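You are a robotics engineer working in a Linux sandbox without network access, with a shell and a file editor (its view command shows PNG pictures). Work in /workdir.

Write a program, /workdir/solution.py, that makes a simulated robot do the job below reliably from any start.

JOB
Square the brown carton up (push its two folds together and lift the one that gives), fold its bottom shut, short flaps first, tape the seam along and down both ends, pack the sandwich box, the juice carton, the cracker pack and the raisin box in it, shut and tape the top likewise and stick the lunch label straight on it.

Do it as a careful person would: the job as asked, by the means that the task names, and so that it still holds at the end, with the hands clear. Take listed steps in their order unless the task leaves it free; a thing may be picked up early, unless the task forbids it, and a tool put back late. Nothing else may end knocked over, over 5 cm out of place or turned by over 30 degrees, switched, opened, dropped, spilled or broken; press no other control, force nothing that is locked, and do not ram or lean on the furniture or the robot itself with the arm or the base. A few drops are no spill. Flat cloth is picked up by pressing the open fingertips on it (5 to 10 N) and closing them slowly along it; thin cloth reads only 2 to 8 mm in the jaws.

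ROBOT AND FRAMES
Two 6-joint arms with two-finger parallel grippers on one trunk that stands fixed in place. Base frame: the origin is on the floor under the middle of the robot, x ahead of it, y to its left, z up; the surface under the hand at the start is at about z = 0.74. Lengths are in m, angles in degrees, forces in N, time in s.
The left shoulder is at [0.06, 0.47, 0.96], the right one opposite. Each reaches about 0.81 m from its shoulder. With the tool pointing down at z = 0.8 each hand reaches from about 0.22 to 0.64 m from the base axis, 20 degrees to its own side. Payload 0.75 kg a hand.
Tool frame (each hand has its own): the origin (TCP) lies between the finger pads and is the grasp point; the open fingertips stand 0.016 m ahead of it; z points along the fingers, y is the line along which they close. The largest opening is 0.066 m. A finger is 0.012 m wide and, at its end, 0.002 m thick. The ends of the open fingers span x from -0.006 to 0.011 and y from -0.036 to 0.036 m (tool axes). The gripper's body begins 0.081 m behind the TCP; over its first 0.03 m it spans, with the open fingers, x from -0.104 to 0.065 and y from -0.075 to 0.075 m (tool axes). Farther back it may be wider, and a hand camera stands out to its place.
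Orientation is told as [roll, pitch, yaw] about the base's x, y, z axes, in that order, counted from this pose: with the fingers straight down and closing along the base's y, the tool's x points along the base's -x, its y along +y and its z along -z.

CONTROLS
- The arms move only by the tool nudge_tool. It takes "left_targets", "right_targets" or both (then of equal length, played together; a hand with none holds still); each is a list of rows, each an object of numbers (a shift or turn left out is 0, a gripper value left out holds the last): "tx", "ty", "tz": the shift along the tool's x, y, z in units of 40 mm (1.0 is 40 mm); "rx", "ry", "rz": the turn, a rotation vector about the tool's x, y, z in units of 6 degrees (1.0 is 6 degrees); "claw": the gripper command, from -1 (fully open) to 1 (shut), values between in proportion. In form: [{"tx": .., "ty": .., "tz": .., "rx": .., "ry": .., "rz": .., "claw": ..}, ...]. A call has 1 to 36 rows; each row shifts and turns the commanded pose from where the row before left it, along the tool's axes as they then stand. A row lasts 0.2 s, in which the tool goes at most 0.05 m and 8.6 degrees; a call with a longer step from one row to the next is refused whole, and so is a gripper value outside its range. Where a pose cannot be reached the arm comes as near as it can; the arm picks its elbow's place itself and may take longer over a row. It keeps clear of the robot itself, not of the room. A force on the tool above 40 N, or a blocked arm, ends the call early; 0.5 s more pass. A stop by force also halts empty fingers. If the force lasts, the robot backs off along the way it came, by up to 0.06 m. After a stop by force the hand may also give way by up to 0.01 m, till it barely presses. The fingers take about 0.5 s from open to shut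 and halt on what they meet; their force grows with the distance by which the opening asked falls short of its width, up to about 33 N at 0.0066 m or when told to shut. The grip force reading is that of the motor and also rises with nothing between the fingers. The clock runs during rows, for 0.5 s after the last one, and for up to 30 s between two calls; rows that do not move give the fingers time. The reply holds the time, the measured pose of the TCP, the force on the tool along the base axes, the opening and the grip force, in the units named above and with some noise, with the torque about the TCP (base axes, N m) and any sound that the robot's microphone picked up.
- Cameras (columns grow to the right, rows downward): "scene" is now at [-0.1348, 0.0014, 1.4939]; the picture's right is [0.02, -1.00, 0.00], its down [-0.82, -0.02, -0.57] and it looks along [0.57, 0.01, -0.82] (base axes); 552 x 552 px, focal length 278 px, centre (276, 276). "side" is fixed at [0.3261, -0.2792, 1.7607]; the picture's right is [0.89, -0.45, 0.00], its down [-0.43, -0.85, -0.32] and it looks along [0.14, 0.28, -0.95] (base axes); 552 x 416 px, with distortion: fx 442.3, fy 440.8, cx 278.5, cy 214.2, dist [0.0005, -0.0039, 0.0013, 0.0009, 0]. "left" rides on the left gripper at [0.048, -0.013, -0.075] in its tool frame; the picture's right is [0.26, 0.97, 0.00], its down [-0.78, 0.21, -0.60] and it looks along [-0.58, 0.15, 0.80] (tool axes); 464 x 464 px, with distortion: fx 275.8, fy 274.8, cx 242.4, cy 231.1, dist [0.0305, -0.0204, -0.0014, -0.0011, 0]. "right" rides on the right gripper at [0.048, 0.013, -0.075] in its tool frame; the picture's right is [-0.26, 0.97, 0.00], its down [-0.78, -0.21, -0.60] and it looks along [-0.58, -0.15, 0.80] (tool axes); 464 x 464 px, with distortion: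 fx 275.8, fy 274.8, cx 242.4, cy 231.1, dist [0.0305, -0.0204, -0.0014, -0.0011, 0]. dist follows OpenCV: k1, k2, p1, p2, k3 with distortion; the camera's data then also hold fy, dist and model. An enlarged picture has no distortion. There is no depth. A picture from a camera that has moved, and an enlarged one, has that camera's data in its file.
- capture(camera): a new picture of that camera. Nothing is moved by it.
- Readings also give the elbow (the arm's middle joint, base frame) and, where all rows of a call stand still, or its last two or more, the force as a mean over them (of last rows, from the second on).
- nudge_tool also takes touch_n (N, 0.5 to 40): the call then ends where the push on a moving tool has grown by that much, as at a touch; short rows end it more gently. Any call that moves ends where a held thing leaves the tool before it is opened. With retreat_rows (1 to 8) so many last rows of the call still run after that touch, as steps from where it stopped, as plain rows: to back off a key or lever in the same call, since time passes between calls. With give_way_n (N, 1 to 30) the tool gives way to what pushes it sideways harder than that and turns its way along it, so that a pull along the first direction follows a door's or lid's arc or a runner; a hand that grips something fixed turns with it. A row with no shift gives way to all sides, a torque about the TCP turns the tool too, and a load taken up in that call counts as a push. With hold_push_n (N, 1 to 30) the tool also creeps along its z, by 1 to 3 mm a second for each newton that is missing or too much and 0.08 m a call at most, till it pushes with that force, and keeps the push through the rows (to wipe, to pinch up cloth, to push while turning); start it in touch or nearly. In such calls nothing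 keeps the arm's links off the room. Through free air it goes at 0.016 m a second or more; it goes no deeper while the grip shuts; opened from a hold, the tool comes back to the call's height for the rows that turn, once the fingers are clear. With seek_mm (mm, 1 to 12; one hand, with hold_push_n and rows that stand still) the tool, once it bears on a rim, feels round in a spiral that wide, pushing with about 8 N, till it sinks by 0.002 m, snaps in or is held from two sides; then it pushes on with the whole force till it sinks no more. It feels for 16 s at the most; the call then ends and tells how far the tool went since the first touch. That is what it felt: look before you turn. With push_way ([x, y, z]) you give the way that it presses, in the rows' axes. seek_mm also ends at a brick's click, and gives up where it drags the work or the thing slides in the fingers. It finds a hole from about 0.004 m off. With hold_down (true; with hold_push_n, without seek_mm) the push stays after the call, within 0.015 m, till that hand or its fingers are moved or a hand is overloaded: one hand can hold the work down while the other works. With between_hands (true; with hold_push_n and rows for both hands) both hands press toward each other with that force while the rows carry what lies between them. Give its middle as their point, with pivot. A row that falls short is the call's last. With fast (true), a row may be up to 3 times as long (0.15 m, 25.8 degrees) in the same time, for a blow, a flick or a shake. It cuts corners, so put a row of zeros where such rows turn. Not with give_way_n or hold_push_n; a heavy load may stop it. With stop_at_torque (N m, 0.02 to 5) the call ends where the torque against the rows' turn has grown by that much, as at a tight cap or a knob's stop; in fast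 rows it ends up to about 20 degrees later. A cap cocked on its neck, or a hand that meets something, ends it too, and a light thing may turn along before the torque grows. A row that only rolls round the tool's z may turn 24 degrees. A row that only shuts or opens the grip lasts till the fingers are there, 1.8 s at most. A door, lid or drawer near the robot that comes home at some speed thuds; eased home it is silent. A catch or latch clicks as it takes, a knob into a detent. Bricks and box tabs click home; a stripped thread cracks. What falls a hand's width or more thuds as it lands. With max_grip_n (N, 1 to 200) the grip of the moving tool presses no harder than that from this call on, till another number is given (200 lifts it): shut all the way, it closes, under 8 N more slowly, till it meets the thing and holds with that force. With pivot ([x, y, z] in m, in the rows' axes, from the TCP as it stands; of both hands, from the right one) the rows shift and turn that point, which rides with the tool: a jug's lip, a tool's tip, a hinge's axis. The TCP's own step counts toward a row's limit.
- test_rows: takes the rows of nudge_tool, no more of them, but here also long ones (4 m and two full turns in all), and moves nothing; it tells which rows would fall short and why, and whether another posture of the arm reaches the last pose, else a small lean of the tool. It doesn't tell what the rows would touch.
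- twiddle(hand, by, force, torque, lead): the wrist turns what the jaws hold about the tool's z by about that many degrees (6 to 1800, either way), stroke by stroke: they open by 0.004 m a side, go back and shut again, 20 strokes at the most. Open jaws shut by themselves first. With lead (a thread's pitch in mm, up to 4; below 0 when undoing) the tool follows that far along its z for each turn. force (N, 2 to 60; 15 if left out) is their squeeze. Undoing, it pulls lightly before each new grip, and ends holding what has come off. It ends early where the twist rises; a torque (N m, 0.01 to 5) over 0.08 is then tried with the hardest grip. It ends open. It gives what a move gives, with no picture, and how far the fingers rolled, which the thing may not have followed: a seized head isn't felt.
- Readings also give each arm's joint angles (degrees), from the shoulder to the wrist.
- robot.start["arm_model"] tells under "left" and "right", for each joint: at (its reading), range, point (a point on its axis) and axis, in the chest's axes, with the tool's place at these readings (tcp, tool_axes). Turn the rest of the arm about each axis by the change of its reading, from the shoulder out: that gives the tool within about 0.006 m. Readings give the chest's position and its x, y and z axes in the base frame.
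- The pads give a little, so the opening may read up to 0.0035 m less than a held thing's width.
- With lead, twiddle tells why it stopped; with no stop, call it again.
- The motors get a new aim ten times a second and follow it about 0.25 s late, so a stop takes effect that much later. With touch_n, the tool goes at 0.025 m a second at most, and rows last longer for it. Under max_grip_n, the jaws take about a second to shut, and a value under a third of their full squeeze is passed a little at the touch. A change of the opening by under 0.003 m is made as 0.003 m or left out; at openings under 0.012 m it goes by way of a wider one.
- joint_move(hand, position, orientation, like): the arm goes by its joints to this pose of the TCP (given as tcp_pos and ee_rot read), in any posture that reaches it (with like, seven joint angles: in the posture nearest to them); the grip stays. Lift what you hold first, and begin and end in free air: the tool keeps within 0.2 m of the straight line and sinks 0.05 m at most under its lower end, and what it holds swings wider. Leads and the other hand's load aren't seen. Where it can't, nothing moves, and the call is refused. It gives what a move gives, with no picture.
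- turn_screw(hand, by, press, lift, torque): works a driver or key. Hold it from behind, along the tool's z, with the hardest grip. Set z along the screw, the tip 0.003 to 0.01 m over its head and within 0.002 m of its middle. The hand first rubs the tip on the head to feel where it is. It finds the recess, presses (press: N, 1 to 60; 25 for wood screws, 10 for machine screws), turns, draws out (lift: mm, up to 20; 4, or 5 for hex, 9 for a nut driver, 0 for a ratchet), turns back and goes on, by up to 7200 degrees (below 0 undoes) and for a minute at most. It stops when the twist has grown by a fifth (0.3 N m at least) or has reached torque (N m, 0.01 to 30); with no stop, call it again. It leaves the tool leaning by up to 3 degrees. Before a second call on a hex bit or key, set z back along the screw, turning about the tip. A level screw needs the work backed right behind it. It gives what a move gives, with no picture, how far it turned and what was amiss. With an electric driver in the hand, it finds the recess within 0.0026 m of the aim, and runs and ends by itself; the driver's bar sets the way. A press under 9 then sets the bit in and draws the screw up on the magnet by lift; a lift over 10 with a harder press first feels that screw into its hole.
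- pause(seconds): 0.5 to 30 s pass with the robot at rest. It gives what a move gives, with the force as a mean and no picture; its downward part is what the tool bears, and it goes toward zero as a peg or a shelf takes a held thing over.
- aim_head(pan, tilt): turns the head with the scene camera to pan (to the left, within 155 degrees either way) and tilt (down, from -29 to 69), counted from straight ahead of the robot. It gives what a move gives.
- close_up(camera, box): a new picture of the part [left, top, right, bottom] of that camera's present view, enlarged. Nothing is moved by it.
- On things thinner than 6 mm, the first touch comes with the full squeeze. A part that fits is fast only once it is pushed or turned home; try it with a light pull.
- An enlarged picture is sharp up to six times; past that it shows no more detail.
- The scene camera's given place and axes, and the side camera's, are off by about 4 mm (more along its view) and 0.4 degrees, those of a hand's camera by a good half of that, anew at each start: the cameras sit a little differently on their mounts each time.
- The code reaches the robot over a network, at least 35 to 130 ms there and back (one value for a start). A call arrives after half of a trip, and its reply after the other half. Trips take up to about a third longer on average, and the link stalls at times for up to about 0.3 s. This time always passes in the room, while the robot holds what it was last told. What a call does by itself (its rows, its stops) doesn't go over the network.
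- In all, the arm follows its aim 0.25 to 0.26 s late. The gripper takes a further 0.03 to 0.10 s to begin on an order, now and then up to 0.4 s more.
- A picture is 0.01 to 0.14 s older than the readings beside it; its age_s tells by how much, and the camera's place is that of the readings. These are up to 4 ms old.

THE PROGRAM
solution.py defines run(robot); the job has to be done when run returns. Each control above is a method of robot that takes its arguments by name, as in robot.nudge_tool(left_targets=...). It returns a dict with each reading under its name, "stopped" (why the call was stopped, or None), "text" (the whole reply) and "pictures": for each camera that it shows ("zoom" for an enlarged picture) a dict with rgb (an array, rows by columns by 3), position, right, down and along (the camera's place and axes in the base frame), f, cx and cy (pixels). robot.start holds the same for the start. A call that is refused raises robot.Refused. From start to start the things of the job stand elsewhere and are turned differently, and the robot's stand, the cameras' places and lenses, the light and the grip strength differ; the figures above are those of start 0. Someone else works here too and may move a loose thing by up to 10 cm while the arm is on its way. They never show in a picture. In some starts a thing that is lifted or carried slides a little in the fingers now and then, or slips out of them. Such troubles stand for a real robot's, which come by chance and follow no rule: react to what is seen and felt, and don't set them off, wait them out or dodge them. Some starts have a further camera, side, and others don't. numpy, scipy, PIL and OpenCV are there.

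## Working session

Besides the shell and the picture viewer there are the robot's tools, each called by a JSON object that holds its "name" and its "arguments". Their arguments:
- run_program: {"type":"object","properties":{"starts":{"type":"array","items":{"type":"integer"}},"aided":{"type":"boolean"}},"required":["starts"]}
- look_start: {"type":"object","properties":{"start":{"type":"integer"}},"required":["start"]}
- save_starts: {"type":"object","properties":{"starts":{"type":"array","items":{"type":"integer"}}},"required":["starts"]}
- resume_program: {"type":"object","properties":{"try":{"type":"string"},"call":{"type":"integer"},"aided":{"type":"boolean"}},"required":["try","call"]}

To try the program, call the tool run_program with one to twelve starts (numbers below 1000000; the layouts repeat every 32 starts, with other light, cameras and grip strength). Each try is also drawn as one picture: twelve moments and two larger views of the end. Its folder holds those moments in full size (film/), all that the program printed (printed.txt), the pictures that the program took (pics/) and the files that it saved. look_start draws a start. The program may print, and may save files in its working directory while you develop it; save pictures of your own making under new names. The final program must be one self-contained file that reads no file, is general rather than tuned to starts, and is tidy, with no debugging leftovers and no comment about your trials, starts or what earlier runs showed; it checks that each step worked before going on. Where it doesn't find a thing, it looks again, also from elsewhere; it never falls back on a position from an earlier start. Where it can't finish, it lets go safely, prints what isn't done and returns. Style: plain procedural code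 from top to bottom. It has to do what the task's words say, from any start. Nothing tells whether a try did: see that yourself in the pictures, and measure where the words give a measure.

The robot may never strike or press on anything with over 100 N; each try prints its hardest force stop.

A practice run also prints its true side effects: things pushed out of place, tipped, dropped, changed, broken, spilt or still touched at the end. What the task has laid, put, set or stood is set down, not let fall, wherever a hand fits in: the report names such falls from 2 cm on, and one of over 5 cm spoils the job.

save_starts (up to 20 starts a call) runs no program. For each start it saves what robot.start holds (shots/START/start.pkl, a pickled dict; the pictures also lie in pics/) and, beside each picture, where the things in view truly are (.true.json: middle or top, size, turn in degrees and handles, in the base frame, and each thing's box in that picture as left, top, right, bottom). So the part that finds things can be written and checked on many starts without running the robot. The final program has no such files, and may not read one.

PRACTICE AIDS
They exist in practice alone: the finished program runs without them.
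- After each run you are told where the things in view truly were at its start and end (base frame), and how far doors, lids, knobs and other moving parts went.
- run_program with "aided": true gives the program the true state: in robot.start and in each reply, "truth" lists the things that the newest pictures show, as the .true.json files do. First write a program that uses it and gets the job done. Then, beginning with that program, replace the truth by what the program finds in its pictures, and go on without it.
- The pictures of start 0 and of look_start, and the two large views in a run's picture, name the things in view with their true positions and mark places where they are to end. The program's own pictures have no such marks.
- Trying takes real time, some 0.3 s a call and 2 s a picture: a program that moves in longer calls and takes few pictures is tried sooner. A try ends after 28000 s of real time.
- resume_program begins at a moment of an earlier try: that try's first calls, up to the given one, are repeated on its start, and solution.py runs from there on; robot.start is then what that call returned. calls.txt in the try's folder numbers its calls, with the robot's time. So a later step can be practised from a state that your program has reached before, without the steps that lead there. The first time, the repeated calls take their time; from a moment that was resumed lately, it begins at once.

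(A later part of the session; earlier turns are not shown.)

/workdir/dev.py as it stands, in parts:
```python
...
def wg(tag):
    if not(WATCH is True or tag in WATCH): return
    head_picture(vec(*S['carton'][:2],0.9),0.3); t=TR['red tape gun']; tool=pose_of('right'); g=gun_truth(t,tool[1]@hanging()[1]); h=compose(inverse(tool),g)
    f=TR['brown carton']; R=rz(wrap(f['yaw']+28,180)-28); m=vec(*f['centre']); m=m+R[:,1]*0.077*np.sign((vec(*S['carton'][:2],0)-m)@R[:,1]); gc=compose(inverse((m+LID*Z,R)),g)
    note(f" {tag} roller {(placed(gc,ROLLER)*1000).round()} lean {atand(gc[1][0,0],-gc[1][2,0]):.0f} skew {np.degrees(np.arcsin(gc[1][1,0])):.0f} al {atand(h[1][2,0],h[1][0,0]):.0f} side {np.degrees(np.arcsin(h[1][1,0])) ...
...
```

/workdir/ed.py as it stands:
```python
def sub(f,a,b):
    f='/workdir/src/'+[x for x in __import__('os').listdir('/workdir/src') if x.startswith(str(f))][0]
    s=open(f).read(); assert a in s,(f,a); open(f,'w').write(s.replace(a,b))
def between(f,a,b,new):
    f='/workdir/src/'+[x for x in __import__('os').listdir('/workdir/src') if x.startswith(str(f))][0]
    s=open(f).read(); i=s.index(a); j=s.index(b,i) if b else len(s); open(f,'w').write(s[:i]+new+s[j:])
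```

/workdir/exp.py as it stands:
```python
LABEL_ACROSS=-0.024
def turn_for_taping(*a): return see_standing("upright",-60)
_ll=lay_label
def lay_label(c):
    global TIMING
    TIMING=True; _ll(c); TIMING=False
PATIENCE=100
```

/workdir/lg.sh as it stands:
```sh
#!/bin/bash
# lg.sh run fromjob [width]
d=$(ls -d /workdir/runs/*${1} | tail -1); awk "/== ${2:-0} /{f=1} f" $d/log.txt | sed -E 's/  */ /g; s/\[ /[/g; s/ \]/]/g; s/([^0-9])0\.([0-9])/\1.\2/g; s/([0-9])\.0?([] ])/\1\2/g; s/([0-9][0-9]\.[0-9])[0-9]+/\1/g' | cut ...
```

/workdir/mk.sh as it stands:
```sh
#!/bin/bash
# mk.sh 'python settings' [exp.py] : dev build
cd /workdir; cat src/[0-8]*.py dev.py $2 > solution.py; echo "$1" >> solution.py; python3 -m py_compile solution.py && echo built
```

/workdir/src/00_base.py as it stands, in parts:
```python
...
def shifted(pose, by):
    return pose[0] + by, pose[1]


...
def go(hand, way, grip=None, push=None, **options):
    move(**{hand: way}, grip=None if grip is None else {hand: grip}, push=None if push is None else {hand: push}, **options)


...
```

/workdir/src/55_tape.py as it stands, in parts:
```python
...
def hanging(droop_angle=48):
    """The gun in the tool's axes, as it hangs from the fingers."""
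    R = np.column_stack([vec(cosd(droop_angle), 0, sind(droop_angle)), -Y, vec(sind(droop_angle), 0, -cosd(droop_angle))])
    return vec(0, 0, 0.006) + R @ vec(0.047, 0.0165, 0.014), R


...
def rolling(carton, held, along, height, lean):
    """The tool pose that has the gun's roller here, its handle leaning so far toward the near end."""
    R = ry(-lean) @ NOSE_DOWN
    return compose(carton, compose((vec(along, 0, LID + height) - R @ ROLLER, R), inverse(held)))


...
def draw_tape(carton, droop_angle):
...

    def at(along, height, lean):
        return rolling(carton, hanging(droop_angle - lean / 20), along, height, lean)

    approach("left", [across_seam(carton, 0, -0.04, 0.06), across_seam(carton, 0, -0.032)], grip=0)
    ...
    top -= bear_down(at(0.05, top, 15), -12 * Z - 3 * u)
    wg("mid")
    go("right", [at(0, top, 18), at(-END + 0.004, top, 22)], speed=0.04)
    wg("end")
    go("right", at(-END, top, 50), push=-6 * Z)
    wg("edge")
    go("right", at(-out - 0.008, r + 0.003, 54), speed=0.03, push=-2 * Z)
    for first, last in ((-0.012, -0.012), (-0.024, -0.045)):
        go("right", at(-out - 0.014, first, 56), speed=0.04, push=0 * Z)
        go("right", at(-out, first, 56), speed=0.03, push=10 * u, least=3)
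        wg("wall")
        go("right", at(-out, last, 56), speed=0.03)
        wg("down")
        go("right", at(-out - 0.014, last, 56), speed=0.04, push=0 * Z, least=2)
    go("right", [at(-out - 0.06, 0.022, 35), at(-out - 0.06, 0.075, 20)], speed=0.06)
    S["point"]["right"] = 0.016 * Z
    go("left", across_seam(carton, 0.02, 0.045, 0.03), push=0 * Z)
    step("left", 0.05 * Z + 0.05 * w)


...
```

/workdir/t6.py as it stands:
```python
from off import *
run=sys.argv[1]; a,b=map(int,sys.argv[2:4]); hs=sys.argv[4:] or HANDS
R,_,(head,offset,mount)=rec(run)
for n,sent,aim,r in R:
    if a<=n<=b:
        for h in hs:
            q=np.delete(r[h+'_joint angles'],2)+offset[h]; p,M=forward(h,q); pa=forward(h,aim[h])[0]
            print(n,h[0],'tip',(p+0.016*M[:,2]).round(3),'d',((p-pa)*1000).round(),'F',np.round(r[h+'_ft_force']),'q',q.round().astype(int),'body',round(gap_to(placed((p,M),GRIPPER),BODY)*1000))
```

View /workdir/v/a.png

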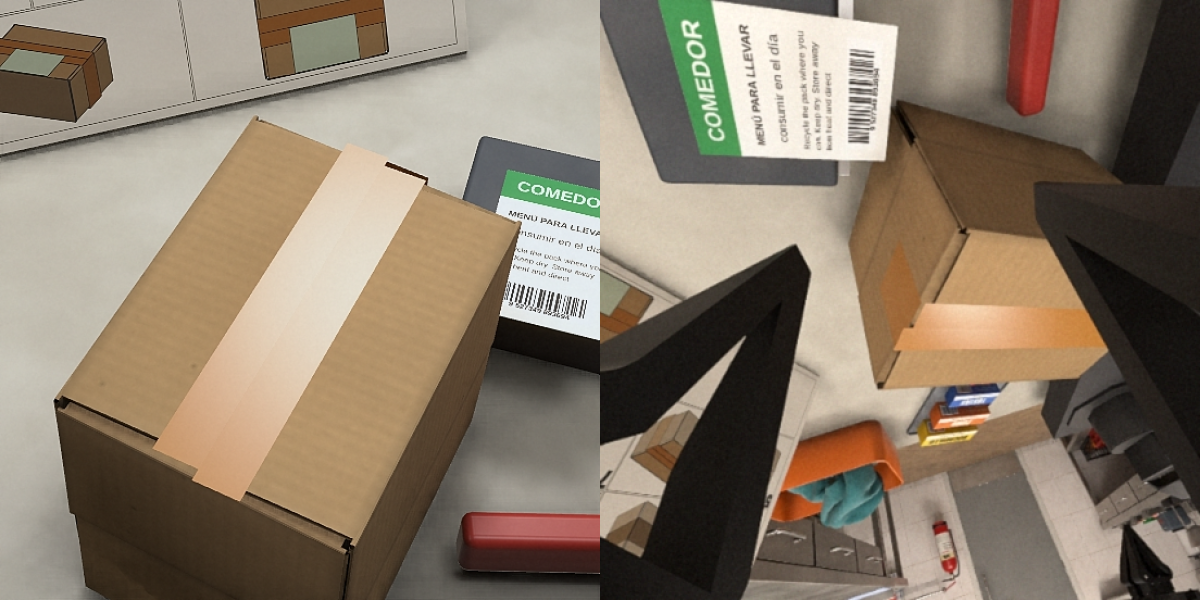

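```bash
cd /workdir && ./lg.sh 068_start3 4 170 | sed -n 1,48p; python3 t6.py 068_start3 222 240 right
```

```text
[144] == 4 turn_for_taping bottom up t=305 cpu=20
[145] seen bottom up [.343 .004] [-109 2 81 84 -2 2] .000 | m[.34 .006 .866] y-109 t90 lbf=80 lw=88 rbf=82 rw=88
[145] here 343448.8
[145] place [.33 -.05 -28] 19.8
[148] confirm [0 0 0] 0
[150] flap .002
[155] seen bottom up [.332 -.05] [-28 2 77 82 -1 1] .000 | m[.331 -.049 .866] y-28 t90 lbf=80 rbf=82
[155] here 24.9
[155] place [.33 -.05 -28] 19.8
[155] == 5 fold_long_flaps bottom up t=330 cpu=23
[156] seen bottom up [.332 -.05] [-28 3 77 82 -1 1] .000 | m[.331 -.049 .866] y-28 t90 lbf=80 rbf=82
[156] here 24.9
[156] place [.33 -.05 -28] 19.8
[160] confirm [0 0 0] 0
[183] seen bottom up [.326 -.054] [-28 2 89 91 56 52] .010 | m[.325 -.051 .866] y-28 t90 fbf=52 ftf=2 lbf=89 rbf=89
[183] here 18.5
[183] place [.33 -.05 -28] 19.8
[183] == 6 tape_seam bottom up t=400 cpu=26
[184] seen bottom up [.326 -.054] [-28 1 89 90 56 52] .010 | m[.325 -.051 .866] y-28 t90 fbf=52 ftf=2 lbf=89 rbf=89
[184] here 18.5
[184] place [.33 -.05 -28] 19.8
[189] gun 8 [-1.125 1.875 0] .982
[192] gun width .023
[201] gun 0 [-1.312 1.5 0] .982
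[204] gun width .022
[208] held [45.7 .004 0] .610 .022
[210] confirm [0 2 0] 806
[214] free [.322 -.359 -1.405]
[215] heard: rip
[216] heard: rip, rip
[219] heard: rip
[220] bear -2.000 [-1.4 -2.6 5.9]
[222] heard: rip
[228] bear -.100 [3.1 1.5 7.5]
[230] heard: rip, rip, rip, rip
[236] down roller [-119 -19 -23] lean 51 skew -5 al 40 side 7 F [-16 10 -3] m [.321 -.048]
[241] down roller [-122 -22 -56] lean 49 skew -6 al 39 side 8 F [-8 0 1] m [.322 -.048]
[243] heard: snap
[253] seen bottom up [.325 -.05] [-28 4 90 90 86 92] .030 | m[.325 -.049 .866] y-28 t90 fbf=90 lbf=90 rbf=90 rw=88
[253] here 23.8
[253] place [.33 -.05 -28] 19.8
[254] tape [9 11 13 16 18 21 24 26 28 29 30 31 31 31 31 30 29 28 27 25]
[254] tape [1 1 1]
[256] tape [23 22 22]
[262] gun 0 [-1.312 1.5 0] .979
[265] gun width .022
[269] held [46.5 .003 .002] .602 .022
[271] confirm [1 0 0] 52
222 r tip [ 0.362 -0.049  1.117] d [-5.  4. -0.] F [5. 3. 9.] q [57  1 87 -9 47 -7] body 308
223 r tip [ 0.361 -0.048  1.118] d [-6.  4.  1.] F [3. 3. 6.] q [57  1 87 -9 47 -6] body 308
224 r tip [ 0.362 -0.049  1.118] d [-6.  4.  1.] F [3. 2. 6.] q [57  1 87 -9 47 -6] body 309
225 r tip [ 0.362 -0.049  1.118] d [-6.  4.  1.] F [3. 2. 7.] q [57  1 87 -9 47 -6] body 309
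226 r tip [ 0.361 -0.049  1.117] d [-6.  3.  0.] F [3. 2. 6.] q [57  1 87 -9 47 -6] body 308
227 r tip [ 0.361 -0.049  1.117] d [-6.  3.  0.] F [2. 1. 6.] q [57  1 87 -9 47 -6] body 308
228 r tip [ 0.361 -0.049  1.117] d [-6.  3.  0.] F [3. 2. 8.] q [57  1 87 -9 47 -6] body 308
229 r tip [ 0.361 -0.049  1.117] d [-6.  3.  0.] F [4. 2. 6.] q [57  1 87 -9 47 -6] body 308
230 r tip [0.204 0.035 1.112] d [-7.  4. -1.] F [ 2. -6.  5.] q [ 87   8  81 -37  59  26] body 170
231 r tip [0.126 0.072 1.071] d [-10.   1.  -5.] F [ 0. -8. -3.] q [103  23  74 -63  75  35] body 45
232 r tip [0.109 0.084 1.067] d [-1. -0. -1.] F [  3. -12.  -6.] q [105  29  68 -66  80  32] body 21
233 r tip [0.101 0.089 1.039] d [ 0. -1.  3.] F [-2.  0. -1.] q [106  32  70 -68  80  34] body 10
234 r tip [0.12  0.084 1.037] d [7. 1. 0.] F [-11.  18.  -4.] q [105  30  73 -69  78  33] body 28
235 r tip [0.12  0.083 1.037] d [ 7. -0.  0.] F [-10.  17.  -3.] q [105  30  73 -69  78  33] body 28
237 r tip [0.098 0.09  1.04 ] d [-3.  0.  3.] F [ 2. -7. -5.] q [107  32  70 -68  80  34] body 6
238 r tip [0.099 0.09  1.027] d [-1. -0.  2.] F [-0. -0. -1.] q [107  32  71 -69  79  36] body 8
239 r tip [0.122 0.083 1.021] d [ 9.  0. -4.] F [-10.  17.  -6.] q [104  31  75 -69  77  35] body 30
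240 r tip [0.123 0.083 1.009] d [10. -0.  5.] F [-7.  4.  1.] q [104  31  77 -71  76  38] body 31
```

```bash
cd /workdir && for d in runs/06[678]_start*; do grep -h "down roller" $d/log.txt | sed -n '2~2p' | sed -E "s/  */ /g; s#^#${d:5} #" | cut -c1-120; done; ./lg.sh 068_start3 6 150 | sed -n 36,62p | grep -v heard
```

```text
066_start1 [210] down roller [-120. -14. -54.] lean 50 skew -4 al 42 side 8 F [-8. 1. 2.] m [ 0.327 -0.049]
066_start1 [435] down roller [-122. -17. -54.] lean 50 skew -4 al 42 side 8 F [-8. 0. 2.] m [ 0.351 -0.041]
066_start3 [210] down roller [-120. -14. -57.] lean 50 skew -4 al 41 side 8 F [-9. -0. 2.] m [ 0.322 -0.051]
066_start3 [432] down roller [-120. -82. -9.] lean 59 skew -35 al 12 side 1 F [-7. 3. 4.] m [ 0.345 -0.032]
066_start3 [489] down roller [-126. -55. -48.] lean 49 skew -20 al 28 side 8 F [-7. 1. 0.] m [ 0.347 -0.033]
066_start3 [546] down roller [-119. -14. -50.] lean 52 skew -5 al 42 side 6 F [-9. -0. 1.] m [ 0.346 -0.033]
066_start6 [225] down roller [-118. -5. -55.] lean 52 skew -3 al 45 side 6 F [-8. 0. 2.] m [ 0.344 -0.085]
066_start6 [513] down roller [-117. -6. -56.] lean 51 skew -1 al 44 side 7 F [-10. -0. 1.] m [ 0.355 -0.045]
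067_start12 [210] down roller [-119. -13. -51.] lean 51 skew -3 al 43 side 7 F [-9. 1. 2.] m [ 0.321 -0.048]
067_start12 [435] down roller [-120. -9. -58.] lean 50 skew -2 al 42 side 7 F [-10. 0. 1.] m [ 0.331 -0.064]
068_start10 [215] down roller [-119. -11. -45.] lean 52 skew -2 al 45 side 6 F [-9. -0. 1.] m [ 0.379 -0.082]
068_start10 [443] down roller [-120. -8. -38.] lean 53 skew -1 al 45 side 5 F [-9. -0. 2.] m [ 0.395 -0.046]
068_start11 [246] down roller [-119. -11. -59.] lean 50 skew -4 al 42 side 8 F [-9. 0. 2.] m [ 0.333 -0.09 ]
068_start11 [471] down roller [-120. -11. -58.] lean 50 skew -1 al 43 side 7 F [-9. 1. 2.] m [ 0.344 -0.049]
068_start15 [216] down roller [-121. -12. -61.] lean 49 skew -5 al 42 side 8 F [-9. 1. 3.] m [ 0.356 -0.047]
068_start15 [484] down roller [-119. -2. -62.] lean 50 skew 0 al 44 side 7 F [-9. 0. 2.] m [ 0.366 -0.046]
068_start2 [234] down roller [-120. -13. -55.] lean 53 skew -3 al 43 side 6 F [-8. -1. 1.] m [ 0.328 -0.096]
068_start2 [304] down roller [-118. -14. -59.] lean 52 skew -5 al 40 side 6 F [-8. 1. 1.] m [ 0.326 -0.094]
068_start2 [362] down roller [-120. -14. -60.] lean 51 skew -4 al 41 side 7 F [-7. -0. 2.] m [ 0.326 -0.093]
068_start2 [420] down roller [-120. -15. -57.] lean 52 skew -5 al 40 side 6 F [-7. -0. 2.] m [ 0.326 -0.093]
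068_start2 [490] down roller [-119. -13. -54.] lean 53 skew -3 al 43 side 6 F [-8. 0. 3.] m [ 0.326 -0.092]
068_start2 [548] down roller [-121. -15. -56.] lean 52 skew -3 al 42 side 6 F [-7. -2. 2.] m [ 0.326 -0.092]
068_start3 [241] down roller [-122. -22. -56.] lean 49 skew -6 al 39 side 8 F [-8. 0. 1.] m [ 0.322 -0.048]
068_start3 [302] down roller [-120. -13. -54.] lean 50 skew -3 al 42 side 8 F [-7. -0. 2.] m [ 0.322 -0.048]
068_start3 [524] down roller [-121. -20. -56.] lean 49 skew -5 al 40 side 8 F [-8. 1. 1.] m [ 0.335 -0.028]
068_start5 [227] down roller [-119. -11. -58.] lean 49 skew -3 al 43 side 8 F [-10. 1. 3.] m [ 0.328 -0.089]
068_start5 [452] down roller [-121. -8. -57.] lean 49 skew -2 al 43 side 8 F [-10. 1. 2.] m [ 0.341 -0.07 ]
[281] bear -1.700 [-1.8 -4 4.2]
[289] bear -.000 [4.5 3.4 8.5]
[297] down roller [-120 -13 -26] lean 50 skew -3 al 43 side 7 F [-16 10 -3] m [.322 -.047]
[302] down roller [-120 -13 -54] lean 50 skew -3 al 42 side 8 F [-7 -0 2] m [.322 -.048]
[314] seen bottom up [.326 -.05] [-28 2 91 90 92 92] .030 | m[.324 -.048 .866] y-28 t90 fbf=90 ftf=1 lbf=90 rbf=90 rw=88
[314] here 18.2
[314] place [.33 -.05 -28] 19.8
[315] tape [9 11 13 16 19 21 24 26 28 29 30 31 31 31 31 30 29 28 27 24]
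[315] tape [19 14 13]
[317] tape [23 20 21]
[317] == 7 lay_on_end t=630 cpu=34
[319] seen bottom up [.325 -.05] [-28 2 90 90 91 91] .030 3152 | m[.324 -.048 .866] y-28 t90 fbf=90 ftf=1 lbf=90 rbf=90 rw=88
[319] place [.41 .105 -13] .390
[325] confirm [1 0 0] 80
[336] seen on its end [.406 .103] [-13 -2 2 1 2 2] .010 3403 | m[.407 .104 .849] y77 t87 btf=1 lw=88
[336] == 8 stand_upright t=677 cpu=38
[337] seen on its end [.406 .103] [-13 -2 2 1 2 2] .010 2328 | m[.407 .104 .849] y77 t87 btf=1 lw=88
[337] place [.355 .05 -102] 25.1
[340] confirm [0 0 0] 0
[342] flap .003
[347] seen upright [.359 .054] [-102 -2 0 0 -1 2] .010 6926 | m[.357 .056 .792] y-102 t90 lw=88
[347] == 9 pack sandwich box t=705 cpu=44
```

```bash
cd /workdir && grep -l "mid roller" runs/*/log.txt | tail -5; for f in $(grep -l "mid roller" runs/*/log.txt | tail -2); do grep " roller " $f | head -16| sed -E "s/  */ /g" | cut -c1-110; done; grep -n "ROLLER\|^HANDLE\|^ROLL" src/30_things.py | cut -c1-200
```

```text
runs/062_start4/log.txt
runs/064_start4/log.txt
[432] free roller [141. 3. -44.] lean 1 skew -0 al 48 side -1 F [ -4. -10. -4.] m [ 0.343 -0.049]
[434] touch roller [124. 10. -52.] lean 5 skew 0 al 49 side -7 F [12. 13. -4.] m [ 0.343 -0.049]
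[436] up roller [125. 9. -13.] lean 5 skew -0 al 49 side -7 F [ 7. 2. -11.] m [ 0.343 -0.049]
[438] corner roller [124. 4. -2.] lean 2 skew -1 al 48 side -4 F [ 3. 4. -9.] m [ 0.343 -0.049]
[440] over roller [122. -0. 2.] lean 6 skew -1 al 48 side -2 F [ 6. 12. -3.] m [ 0.343 -0.049]
[444] top roller [123. -12. -26.] lean 11 skew -2 al 48 side -2 F [ 2. 2. -0.] m [ 0.343 -0.049]
[453] mid roller [129. -16. -39.] lean 20 skew -0 al 48 side -4 F [3. 2. 2.] m [ 0.308 -0.01 ]
[432] free roller [140. -2. -44.] lean -0 skew -1 al 48 side -0 F [ -4. -11. -4.] m [ 0.343 -0.049]
[434] touch roller [125. 5. -54.] lean 5 skew -1 al 49 side -7 F [ 8. 6. -7.] m [ 0.343 -0.049]
[436] up roller [124. 4. -6.] lean 4 skew -2 al 48 side -7 F [ 8. 3. -11.] m [ 0.343 -0.049]
[438] corner roller [117. 1. 9.] lean 0 skew -2 al 48 side -2 F [ 1. 2. -10.] m [ 0.343 -0.049]
[440] over roller [81. 4. 12.] lean 5 skew -1 al 48 side -1 F [ 6. 13. -2.] m [ 0.343 -0.049]
[444] top roller [81. 1. 11.] lean 6 skew -1 al 48 side -0 F [-1. -7. 3.] m [ 0.343 -0.049]
[453] mid roller [45. 1. 11.] lean 14 skew -0 al 48 side -1 F [2. 2. 5.] m [ 0.343 -0.049]
[455] end roller [-99. -2. 11.] lean 23 skew -1 al 48 side -2 F [ 5. -6. 6.] m [ 0.343 -0.049]
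[457] edge roller [-99. -1. 12.] lean 51 skew 0 al 47 side -3 F [ 7. -8. -1.] m [ 0.343 -0.049]
[460] free roller [-122. 5. -12.] lean 63 skew 1 al 48 side -1 F [ 9. -9. -2.] m [ 0.343 -0.049]
[462] wall roller [-117. 3. -11.] lean 63 skew 2 al 47 side 1 F [-18. 6. -4.] m [ 0.343 -0.049]
[464] down roller [-117. 1. -10.] lean 69 skew 1 al 43 side -1 F [-15. -0. 9.] m [ 0.343 -0.049]
26:ROLLER, ROLLER_RADIUS = vec(0.1415, -0.0505, 0), 0.012
27:HANDLE = block(vec(-0.093, -0.017, 0), (0.128, 0.02, 0.03))
28:ROLL, HUB = drum(0.033, 0.0105, 0.054, -0.023, 0.025), drum(0.033, 0.0105, 0.037, 0.024, 0.025)
```

```bash
cd /workdir && cat > _e.py <<'E'
from ed import *
sub(55,'''    def at(along, height, lean):
        return rolling(carton, hanging(droop_angle - lean / 20), along, height, lean)
''','''    def at(along, height, lean, aside=0.0):
        return shifted(rolling(carton, hanging(droop_angle - lean / 20), along, height, lean), aside * w)
''')
sub(55,'''        go("right", at(-out - 0.014, first, 56), speed=0.04, push=0 * Z)
        go("right", at(-out, first, 56), speed=0.03, push=10 * u, least=3)
        wg("wall")
        go("right", at(-out, last, 56), speed=0.03)
        wg("down")
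        go("right", at(-out - 0.014, last, 56), speed=0.04, push=0 * Z, least=2)
''','''        go("right", at(-out - 0.014, first, 56, 0.004), speed=0.04, push=0 * Z)
        wg("free")
        go("right", at(-out, first, 56, 0.01), speed=0.03, push=10 * u, least=3)  # the push sways the gun to the right
        wg("wall")
        go("right", at(-out, last, 56, 0.01), speed=0.03)
        wg("down")
        go("right", at(-out - 0.014, last, 56, 0.004), speed=0.04, push=0 * Z, least=2)
''')
E
python3 _e.py; ./mk.sh "RESUME=('068_start3',6);UNTIL=7;WATCH=True"
```

```text
built
```

{"name": "resume_program", "arguments": {"try": "068_start3", "call": 183, "aided": true}}

```text
start 3: the program ran to its end; ended at 523 s after 86 calls; force stops 0; side effects: none; picture: runs/077_start3/film.png
truly, at the start (base frame, m): brown carton middle [0.389, 0.138, 0.742], turned -83.0 degrees; sandwich box middle [0.406, 0.537, 0.764], turned -27.0 degrees; brown carton inside top [0.345, 0.132, 0.818], turned -83.0 degrees; juice carton middle [0.371, 0.467, 0.763], turned -27.0 degrees; cracker pack middle [0.338, 0.402, 0.758], turned -27.0 degrees; raisin box middle [0.307, 0.339, 0.755], turned -27.0 degrees; lunch label middle [0.444, -0.21, 0.815], turned -109.0 degrees; brown carton back bottom flap middle [0.319, -0.022, 0.751], turned to 0.0 degrees (shut 90.0, open 0.0); brown carton front bottom flap middle [0.301, 0.127, 0.742], turned to 0.0 degrees (shut 90.0, open 0.0); brown carton left bottom flap middle [0.301, 0.158, 0.748], turned to 0.0 degrees (shut 90.0, open 0.0); brown carton back wall middle [0.407, -0.011, 0.751], turned to 178.0 degrees (shut 90.0, open 0.0); brown carton left wall middle [0.386, 0.168, 0.748], turned to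 2.0 degrees (shut 90.0, open 0.0); lunch tray middle [0.357, 0.44, 0.745], turned -27.0 degrees; brown carton back top flap middle [0.495, -0.001, 0.751], turned to 0.0 degrees (shut 90.0, open 0.0); brown carton front top flap middle [0.477, 0.148, 0.742], turned to 0.0 degrees (shut 90.0, open 0.0); brown carton left top flap middle [0.47, 0.178, 0.748], turned to 0.0 degrees (shut 90.0, open 0.0)
truly, at the end (base frame, m): brown carton middle [0.286, -0.114, 0.866], turned -28.0 degrees; sandwich box middle [0.406, 0.537, 0.764], turned -27.0 degrees; brown carton inside top [0.322, -0.046, 0.911], turned -28.0 degrees; juice carton middle [0.371, 0.467, 0.763], turned -27.0 degrees; cracker pack middle [0.338, 0.402, 0.758], turned -27.0 degrees; raisin box middle [0.307, 0.339, 0.755], turned -27.0 degrees; lunch label middle [0.444, -0.21, 0.815], turned -109.0 degrees; brown carton right bottom flap middle [0.386, -0.079, 0.913], turned to 90.0 degrees (shut 90.0, open 0.0); brown carton right wall middle [0.419, -0.098, 0.866], turned to 87.5 degrees (shut 90.0, open 0.0); brown carton front bottom flap middle [0.304, -0.081, 0.917], turned to 90.3 degrees (shut 90.0, open 0.0); label feeder middle [0.469, -0.218, 0.777], turned -109.0 degrees; brown carton back bottom flap middle [0.346, -0.015, 0.917], turned to 90.3 degrees (shut 90.0, open 0.0); brown carton right top flap middle [0.419, -0.098, 0.782], turned to -0.0 degrees (shut 90.0, open 0.0); brown carton left bottom flap middle [0.264, -0.017, 0.913], turned to 90.0 degrees (shut 90.0, open 0.0); brown carton front top flap middle [0.286, -0.114, 0.778], turned to 0.9 degrees (shut 90.0, open 0.0); red tape gun middle [0.289, -0.294, 0.769], turned -93.0 degrees
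truly, parts that move: brown carton back bottom flap turns from 90 (shut) to 0 (open) degrees: 0 at the start, 0 to 90.4 on the way, 90.3 at the end; brown carton front bottom flap turns from 90 (shut) to 0 (open) degrees: 0 at the start, -2.8 to 90.3 on the way, 90.3 at the end; brown carton left bottom flap turns from 90 (shut) to 0 (open) degrees: 0 at the start, 0 to 132.6 on the way, 90 at the end; brown carton back wall turns from 90 (shut) to 0 (open) degrees: 178 at the start, 45 to 178 on the way, 92.5 at the end; brown carton left wall turns from 90 (shut) to 0 (open) degrees: 2 at the start, 2 to 135 on the way, 87.5 at the end; brown carton back top flap turns from 90 (shut) to 0 (open) degrees: 0 at the start, -0.3 to 2 on the way, 2 at the end; brown carton front top flap turns from 90 (shut) to 0 (open) degrees: 0 at the start, -0.1 to 2.6 on the way, 0.9 at the end; brown carton left top flap turns from 90 (shut) to 0 (open) degrees: 0 at the start, 0 to 0 on the way, -0 at the end
Stopped, since until. Not done: lay it on its end; stand it upright; pack the sandwich box; pack the juice carton; pack the cracker pack; pack the raisin box; fold the short top flaps; turn it for taping; fold the long top flaps; tape the top; stick the label on
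```

```bash
cd /workdir && ./lg.sh $(ls runs | tail -1) 6 150 | grep -v heard
```

```text
[183] == 6 tape_seam bottom up t=400 cpu=0
[184] seen bottom up [.326 -.054] [-28 1 89 91 56 53] .010 | m[.325 -.051 .866] y-28 t90 fbf=52 ftf=2 lbf=89 rbf=89
[184] here 18.5
[184] place [.33 -.05 -28] 19.8
[189] gun 8 [-1.312 1.5 0] .975
[192] gun width .023
[201] gun 0 [-1.312 1.125 0] .977
[204] gun width .022
[208] held [46 .006 .001] .612 .022
[210] confirm [0 2 0] 1005
[215] free roller [143 -10 -39] lean -0 skew -1 al 47 side -0 F [5 9 -1] m [.322 -.048]
[215] free [1.202 -.181 -1.445]
[217] touch roller [125 -2 -43] lean 3 skew -0 al 47 side -6 F [13 12 -2] m [.322 -.048]
[219] up roller [124 0 2] lean 3 skew -0 al 47 side -7 F [5 0 -5] m [.321 -.048]
[221] corner roller [122 -4 16] lean 0 skew 0 al 47 side -2 F [-4 -7 -9] m [.322 -.048]
[223] over roller [86 -3 13] lean 5 skew -0 al 47 side -1 F [5 12 0] m [.322 -.048]
[225] bear -1.700 [-2.3 -3.6 4.7]
[227] top roller [88 -3 11] lean 7 skew -0 al 46 side -1 F [1 -3 6] m [.322 -.048]
[234] bear .200 [4.3 3.6 8]
[236] mid roller [48 -7 11] lean 14 skew -0 al 46 side -1 F [2 5 7] m [.322 -.048]
[238] end roller [-102 -8 11] lean 22 skew -0 al 46 side -2 F [4 -4 4] m [.322 -.048]
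[240] edge roller [-107 -9 10] lean 50 skew 0 al 45 side -2 F [5 -7 -2] m [.322 -.048]
[243] free roller [-123 -3 -11] lean 56 skew 0 al 45 side -1 F [4 -4 -2] m [.322 -.048]
[245] wall roller [-119 -12 -24] lean 51 skew -5 al 40 side 7 F [-16 10 -4] m [.322 -.048]
[247] down roller [-120 -11 -25] lean 50 skew -5 al 40 side 7 F [-16 10 -4] m [.322 -.048]
[250] free roller [-146 -21 -38] lean 49 skew -5 al 40 side 6 F [-1 0 -0] m [.322 -.048]
[252] wall roller [-121 -16 -39] lean 50 skew -7 al 38 side 7 F [-16 10 -4] m [.322 -.048]
[254] down roller [-120 -17 -53] lean 50 skew -7 al 38 side 7 F [-9 -0 2] m [.322 -.048]
[266] seen bottom up [.326 -.05] [-28 2 90 90 90 91] .010 | m[.325 -.048 .866] y-28 t90 fbf=90 lbf=90 rbf=90 rw=88
[266] here 19.4
[266] place [.33 -.05 -28] 19.8
[267] tape [9 11 13 16 18 21 24 26 28 29 30 31 31 31 31 30 29 28 27 24]
[267] tape [17 14 11]
[269] tape [24 23 23]
[269] == end t=523 cpu=6
```

```bash
cd /workdir && for d in runs/06[678]_start*; do grep -h "down roller\|\] held" $d/log.txt | sed -E "s/  */ /g; s/\[ /[/" | awk '/held/{h=$3" "$4" "$5;n=0} /down/{n++; if(n==1)a=$5; else print "'${d:5}'",h,a,$5}' ; done | cut -c1-100
```

```text
066_start1 [45.75 0.001 0.003] -15. -14.
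066_start1 [46.5 0.002 0.002] -12. -17.
066_start3 [46.5 0.003 0.004] -11. -14.
066_start3 [46. 0. 0.004] -81. -82.
066_start3 [47.25 0.002 0. -52. -55.
066_start3 [48. -0.001 0.001] -11. -14.
066_start6 [47.5 -0.002 0.005] -3. -5.
066_start6 [46.75 0. 0.004] -3. -6.
067_start12 [47.25 0.005 0.005] -14. -13.
067_start12 [45. 0.003 0.008] -8. -9.
068_start10 [48. 0.006 0. -11. -11.
068_start10 [47.5 0.006 0. -9. -8.
068_start11 [46. -0.002 0.006] -13. -11.
068_start11 [46. -0.001 0.003] -6. -11.
068_start15 [47.25 -0.007 0.009] -9. -12.
068_start15 [46. -0.008 0.001] 3. -2.
068_start2 [47.25 -0.005 0.017] -10. -13.
068_start2 [45.75 -0.003 0.004] -11. -14.
068_start2 [45.75 -0.003 0.008] -11. -14.
068_start2 [45.25 -0.001 0.005] -11. -15.
068_start2 [47.25 -0.002 0.006] -12. -13.
068_start2 [46.75 -0.003 0.006] -10. -15.
068_start3 [45.75 0.004 0. -19. -22.
068_start3 [46.5 0.003 0.002] -13. -13.
068_start3 [46. 0.002 0.002] -15. -20.
068_start5 [46.5 -0.002 0.004] -8. -11.
068_start5 [46. 0. 0.006] -4. -8.
```

```bash
cd /workdir && cat > _e.py <<'E'
from ed import *
between(55,'    for first, last in ((-0.012','    go("right", [at(-out - 0.06','''    for first, last, aside in ((-0.012, -0.012, 0.012), (-0.024, -0.045, 0.018)):  # the push sways the gun to the right
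        go("right", at(-out - 0.014, first, 56, aside - 0.008), speed=0.04, push=0 * Z)
        go("right", at(-out, first, 56, aside), speed=0.03, push=10 * u, least=3)
        wg("wall")
        go("right", at(-out, last, 56, aside), speed=0.03)
        wg("down")
        go("right", at(-out - 0.014, last, 56, 0.01), speed=0.04, push=0 * Z, least=2)
''')
E
python3 _e.py; ./mk.sh ""
```

```text
built
```

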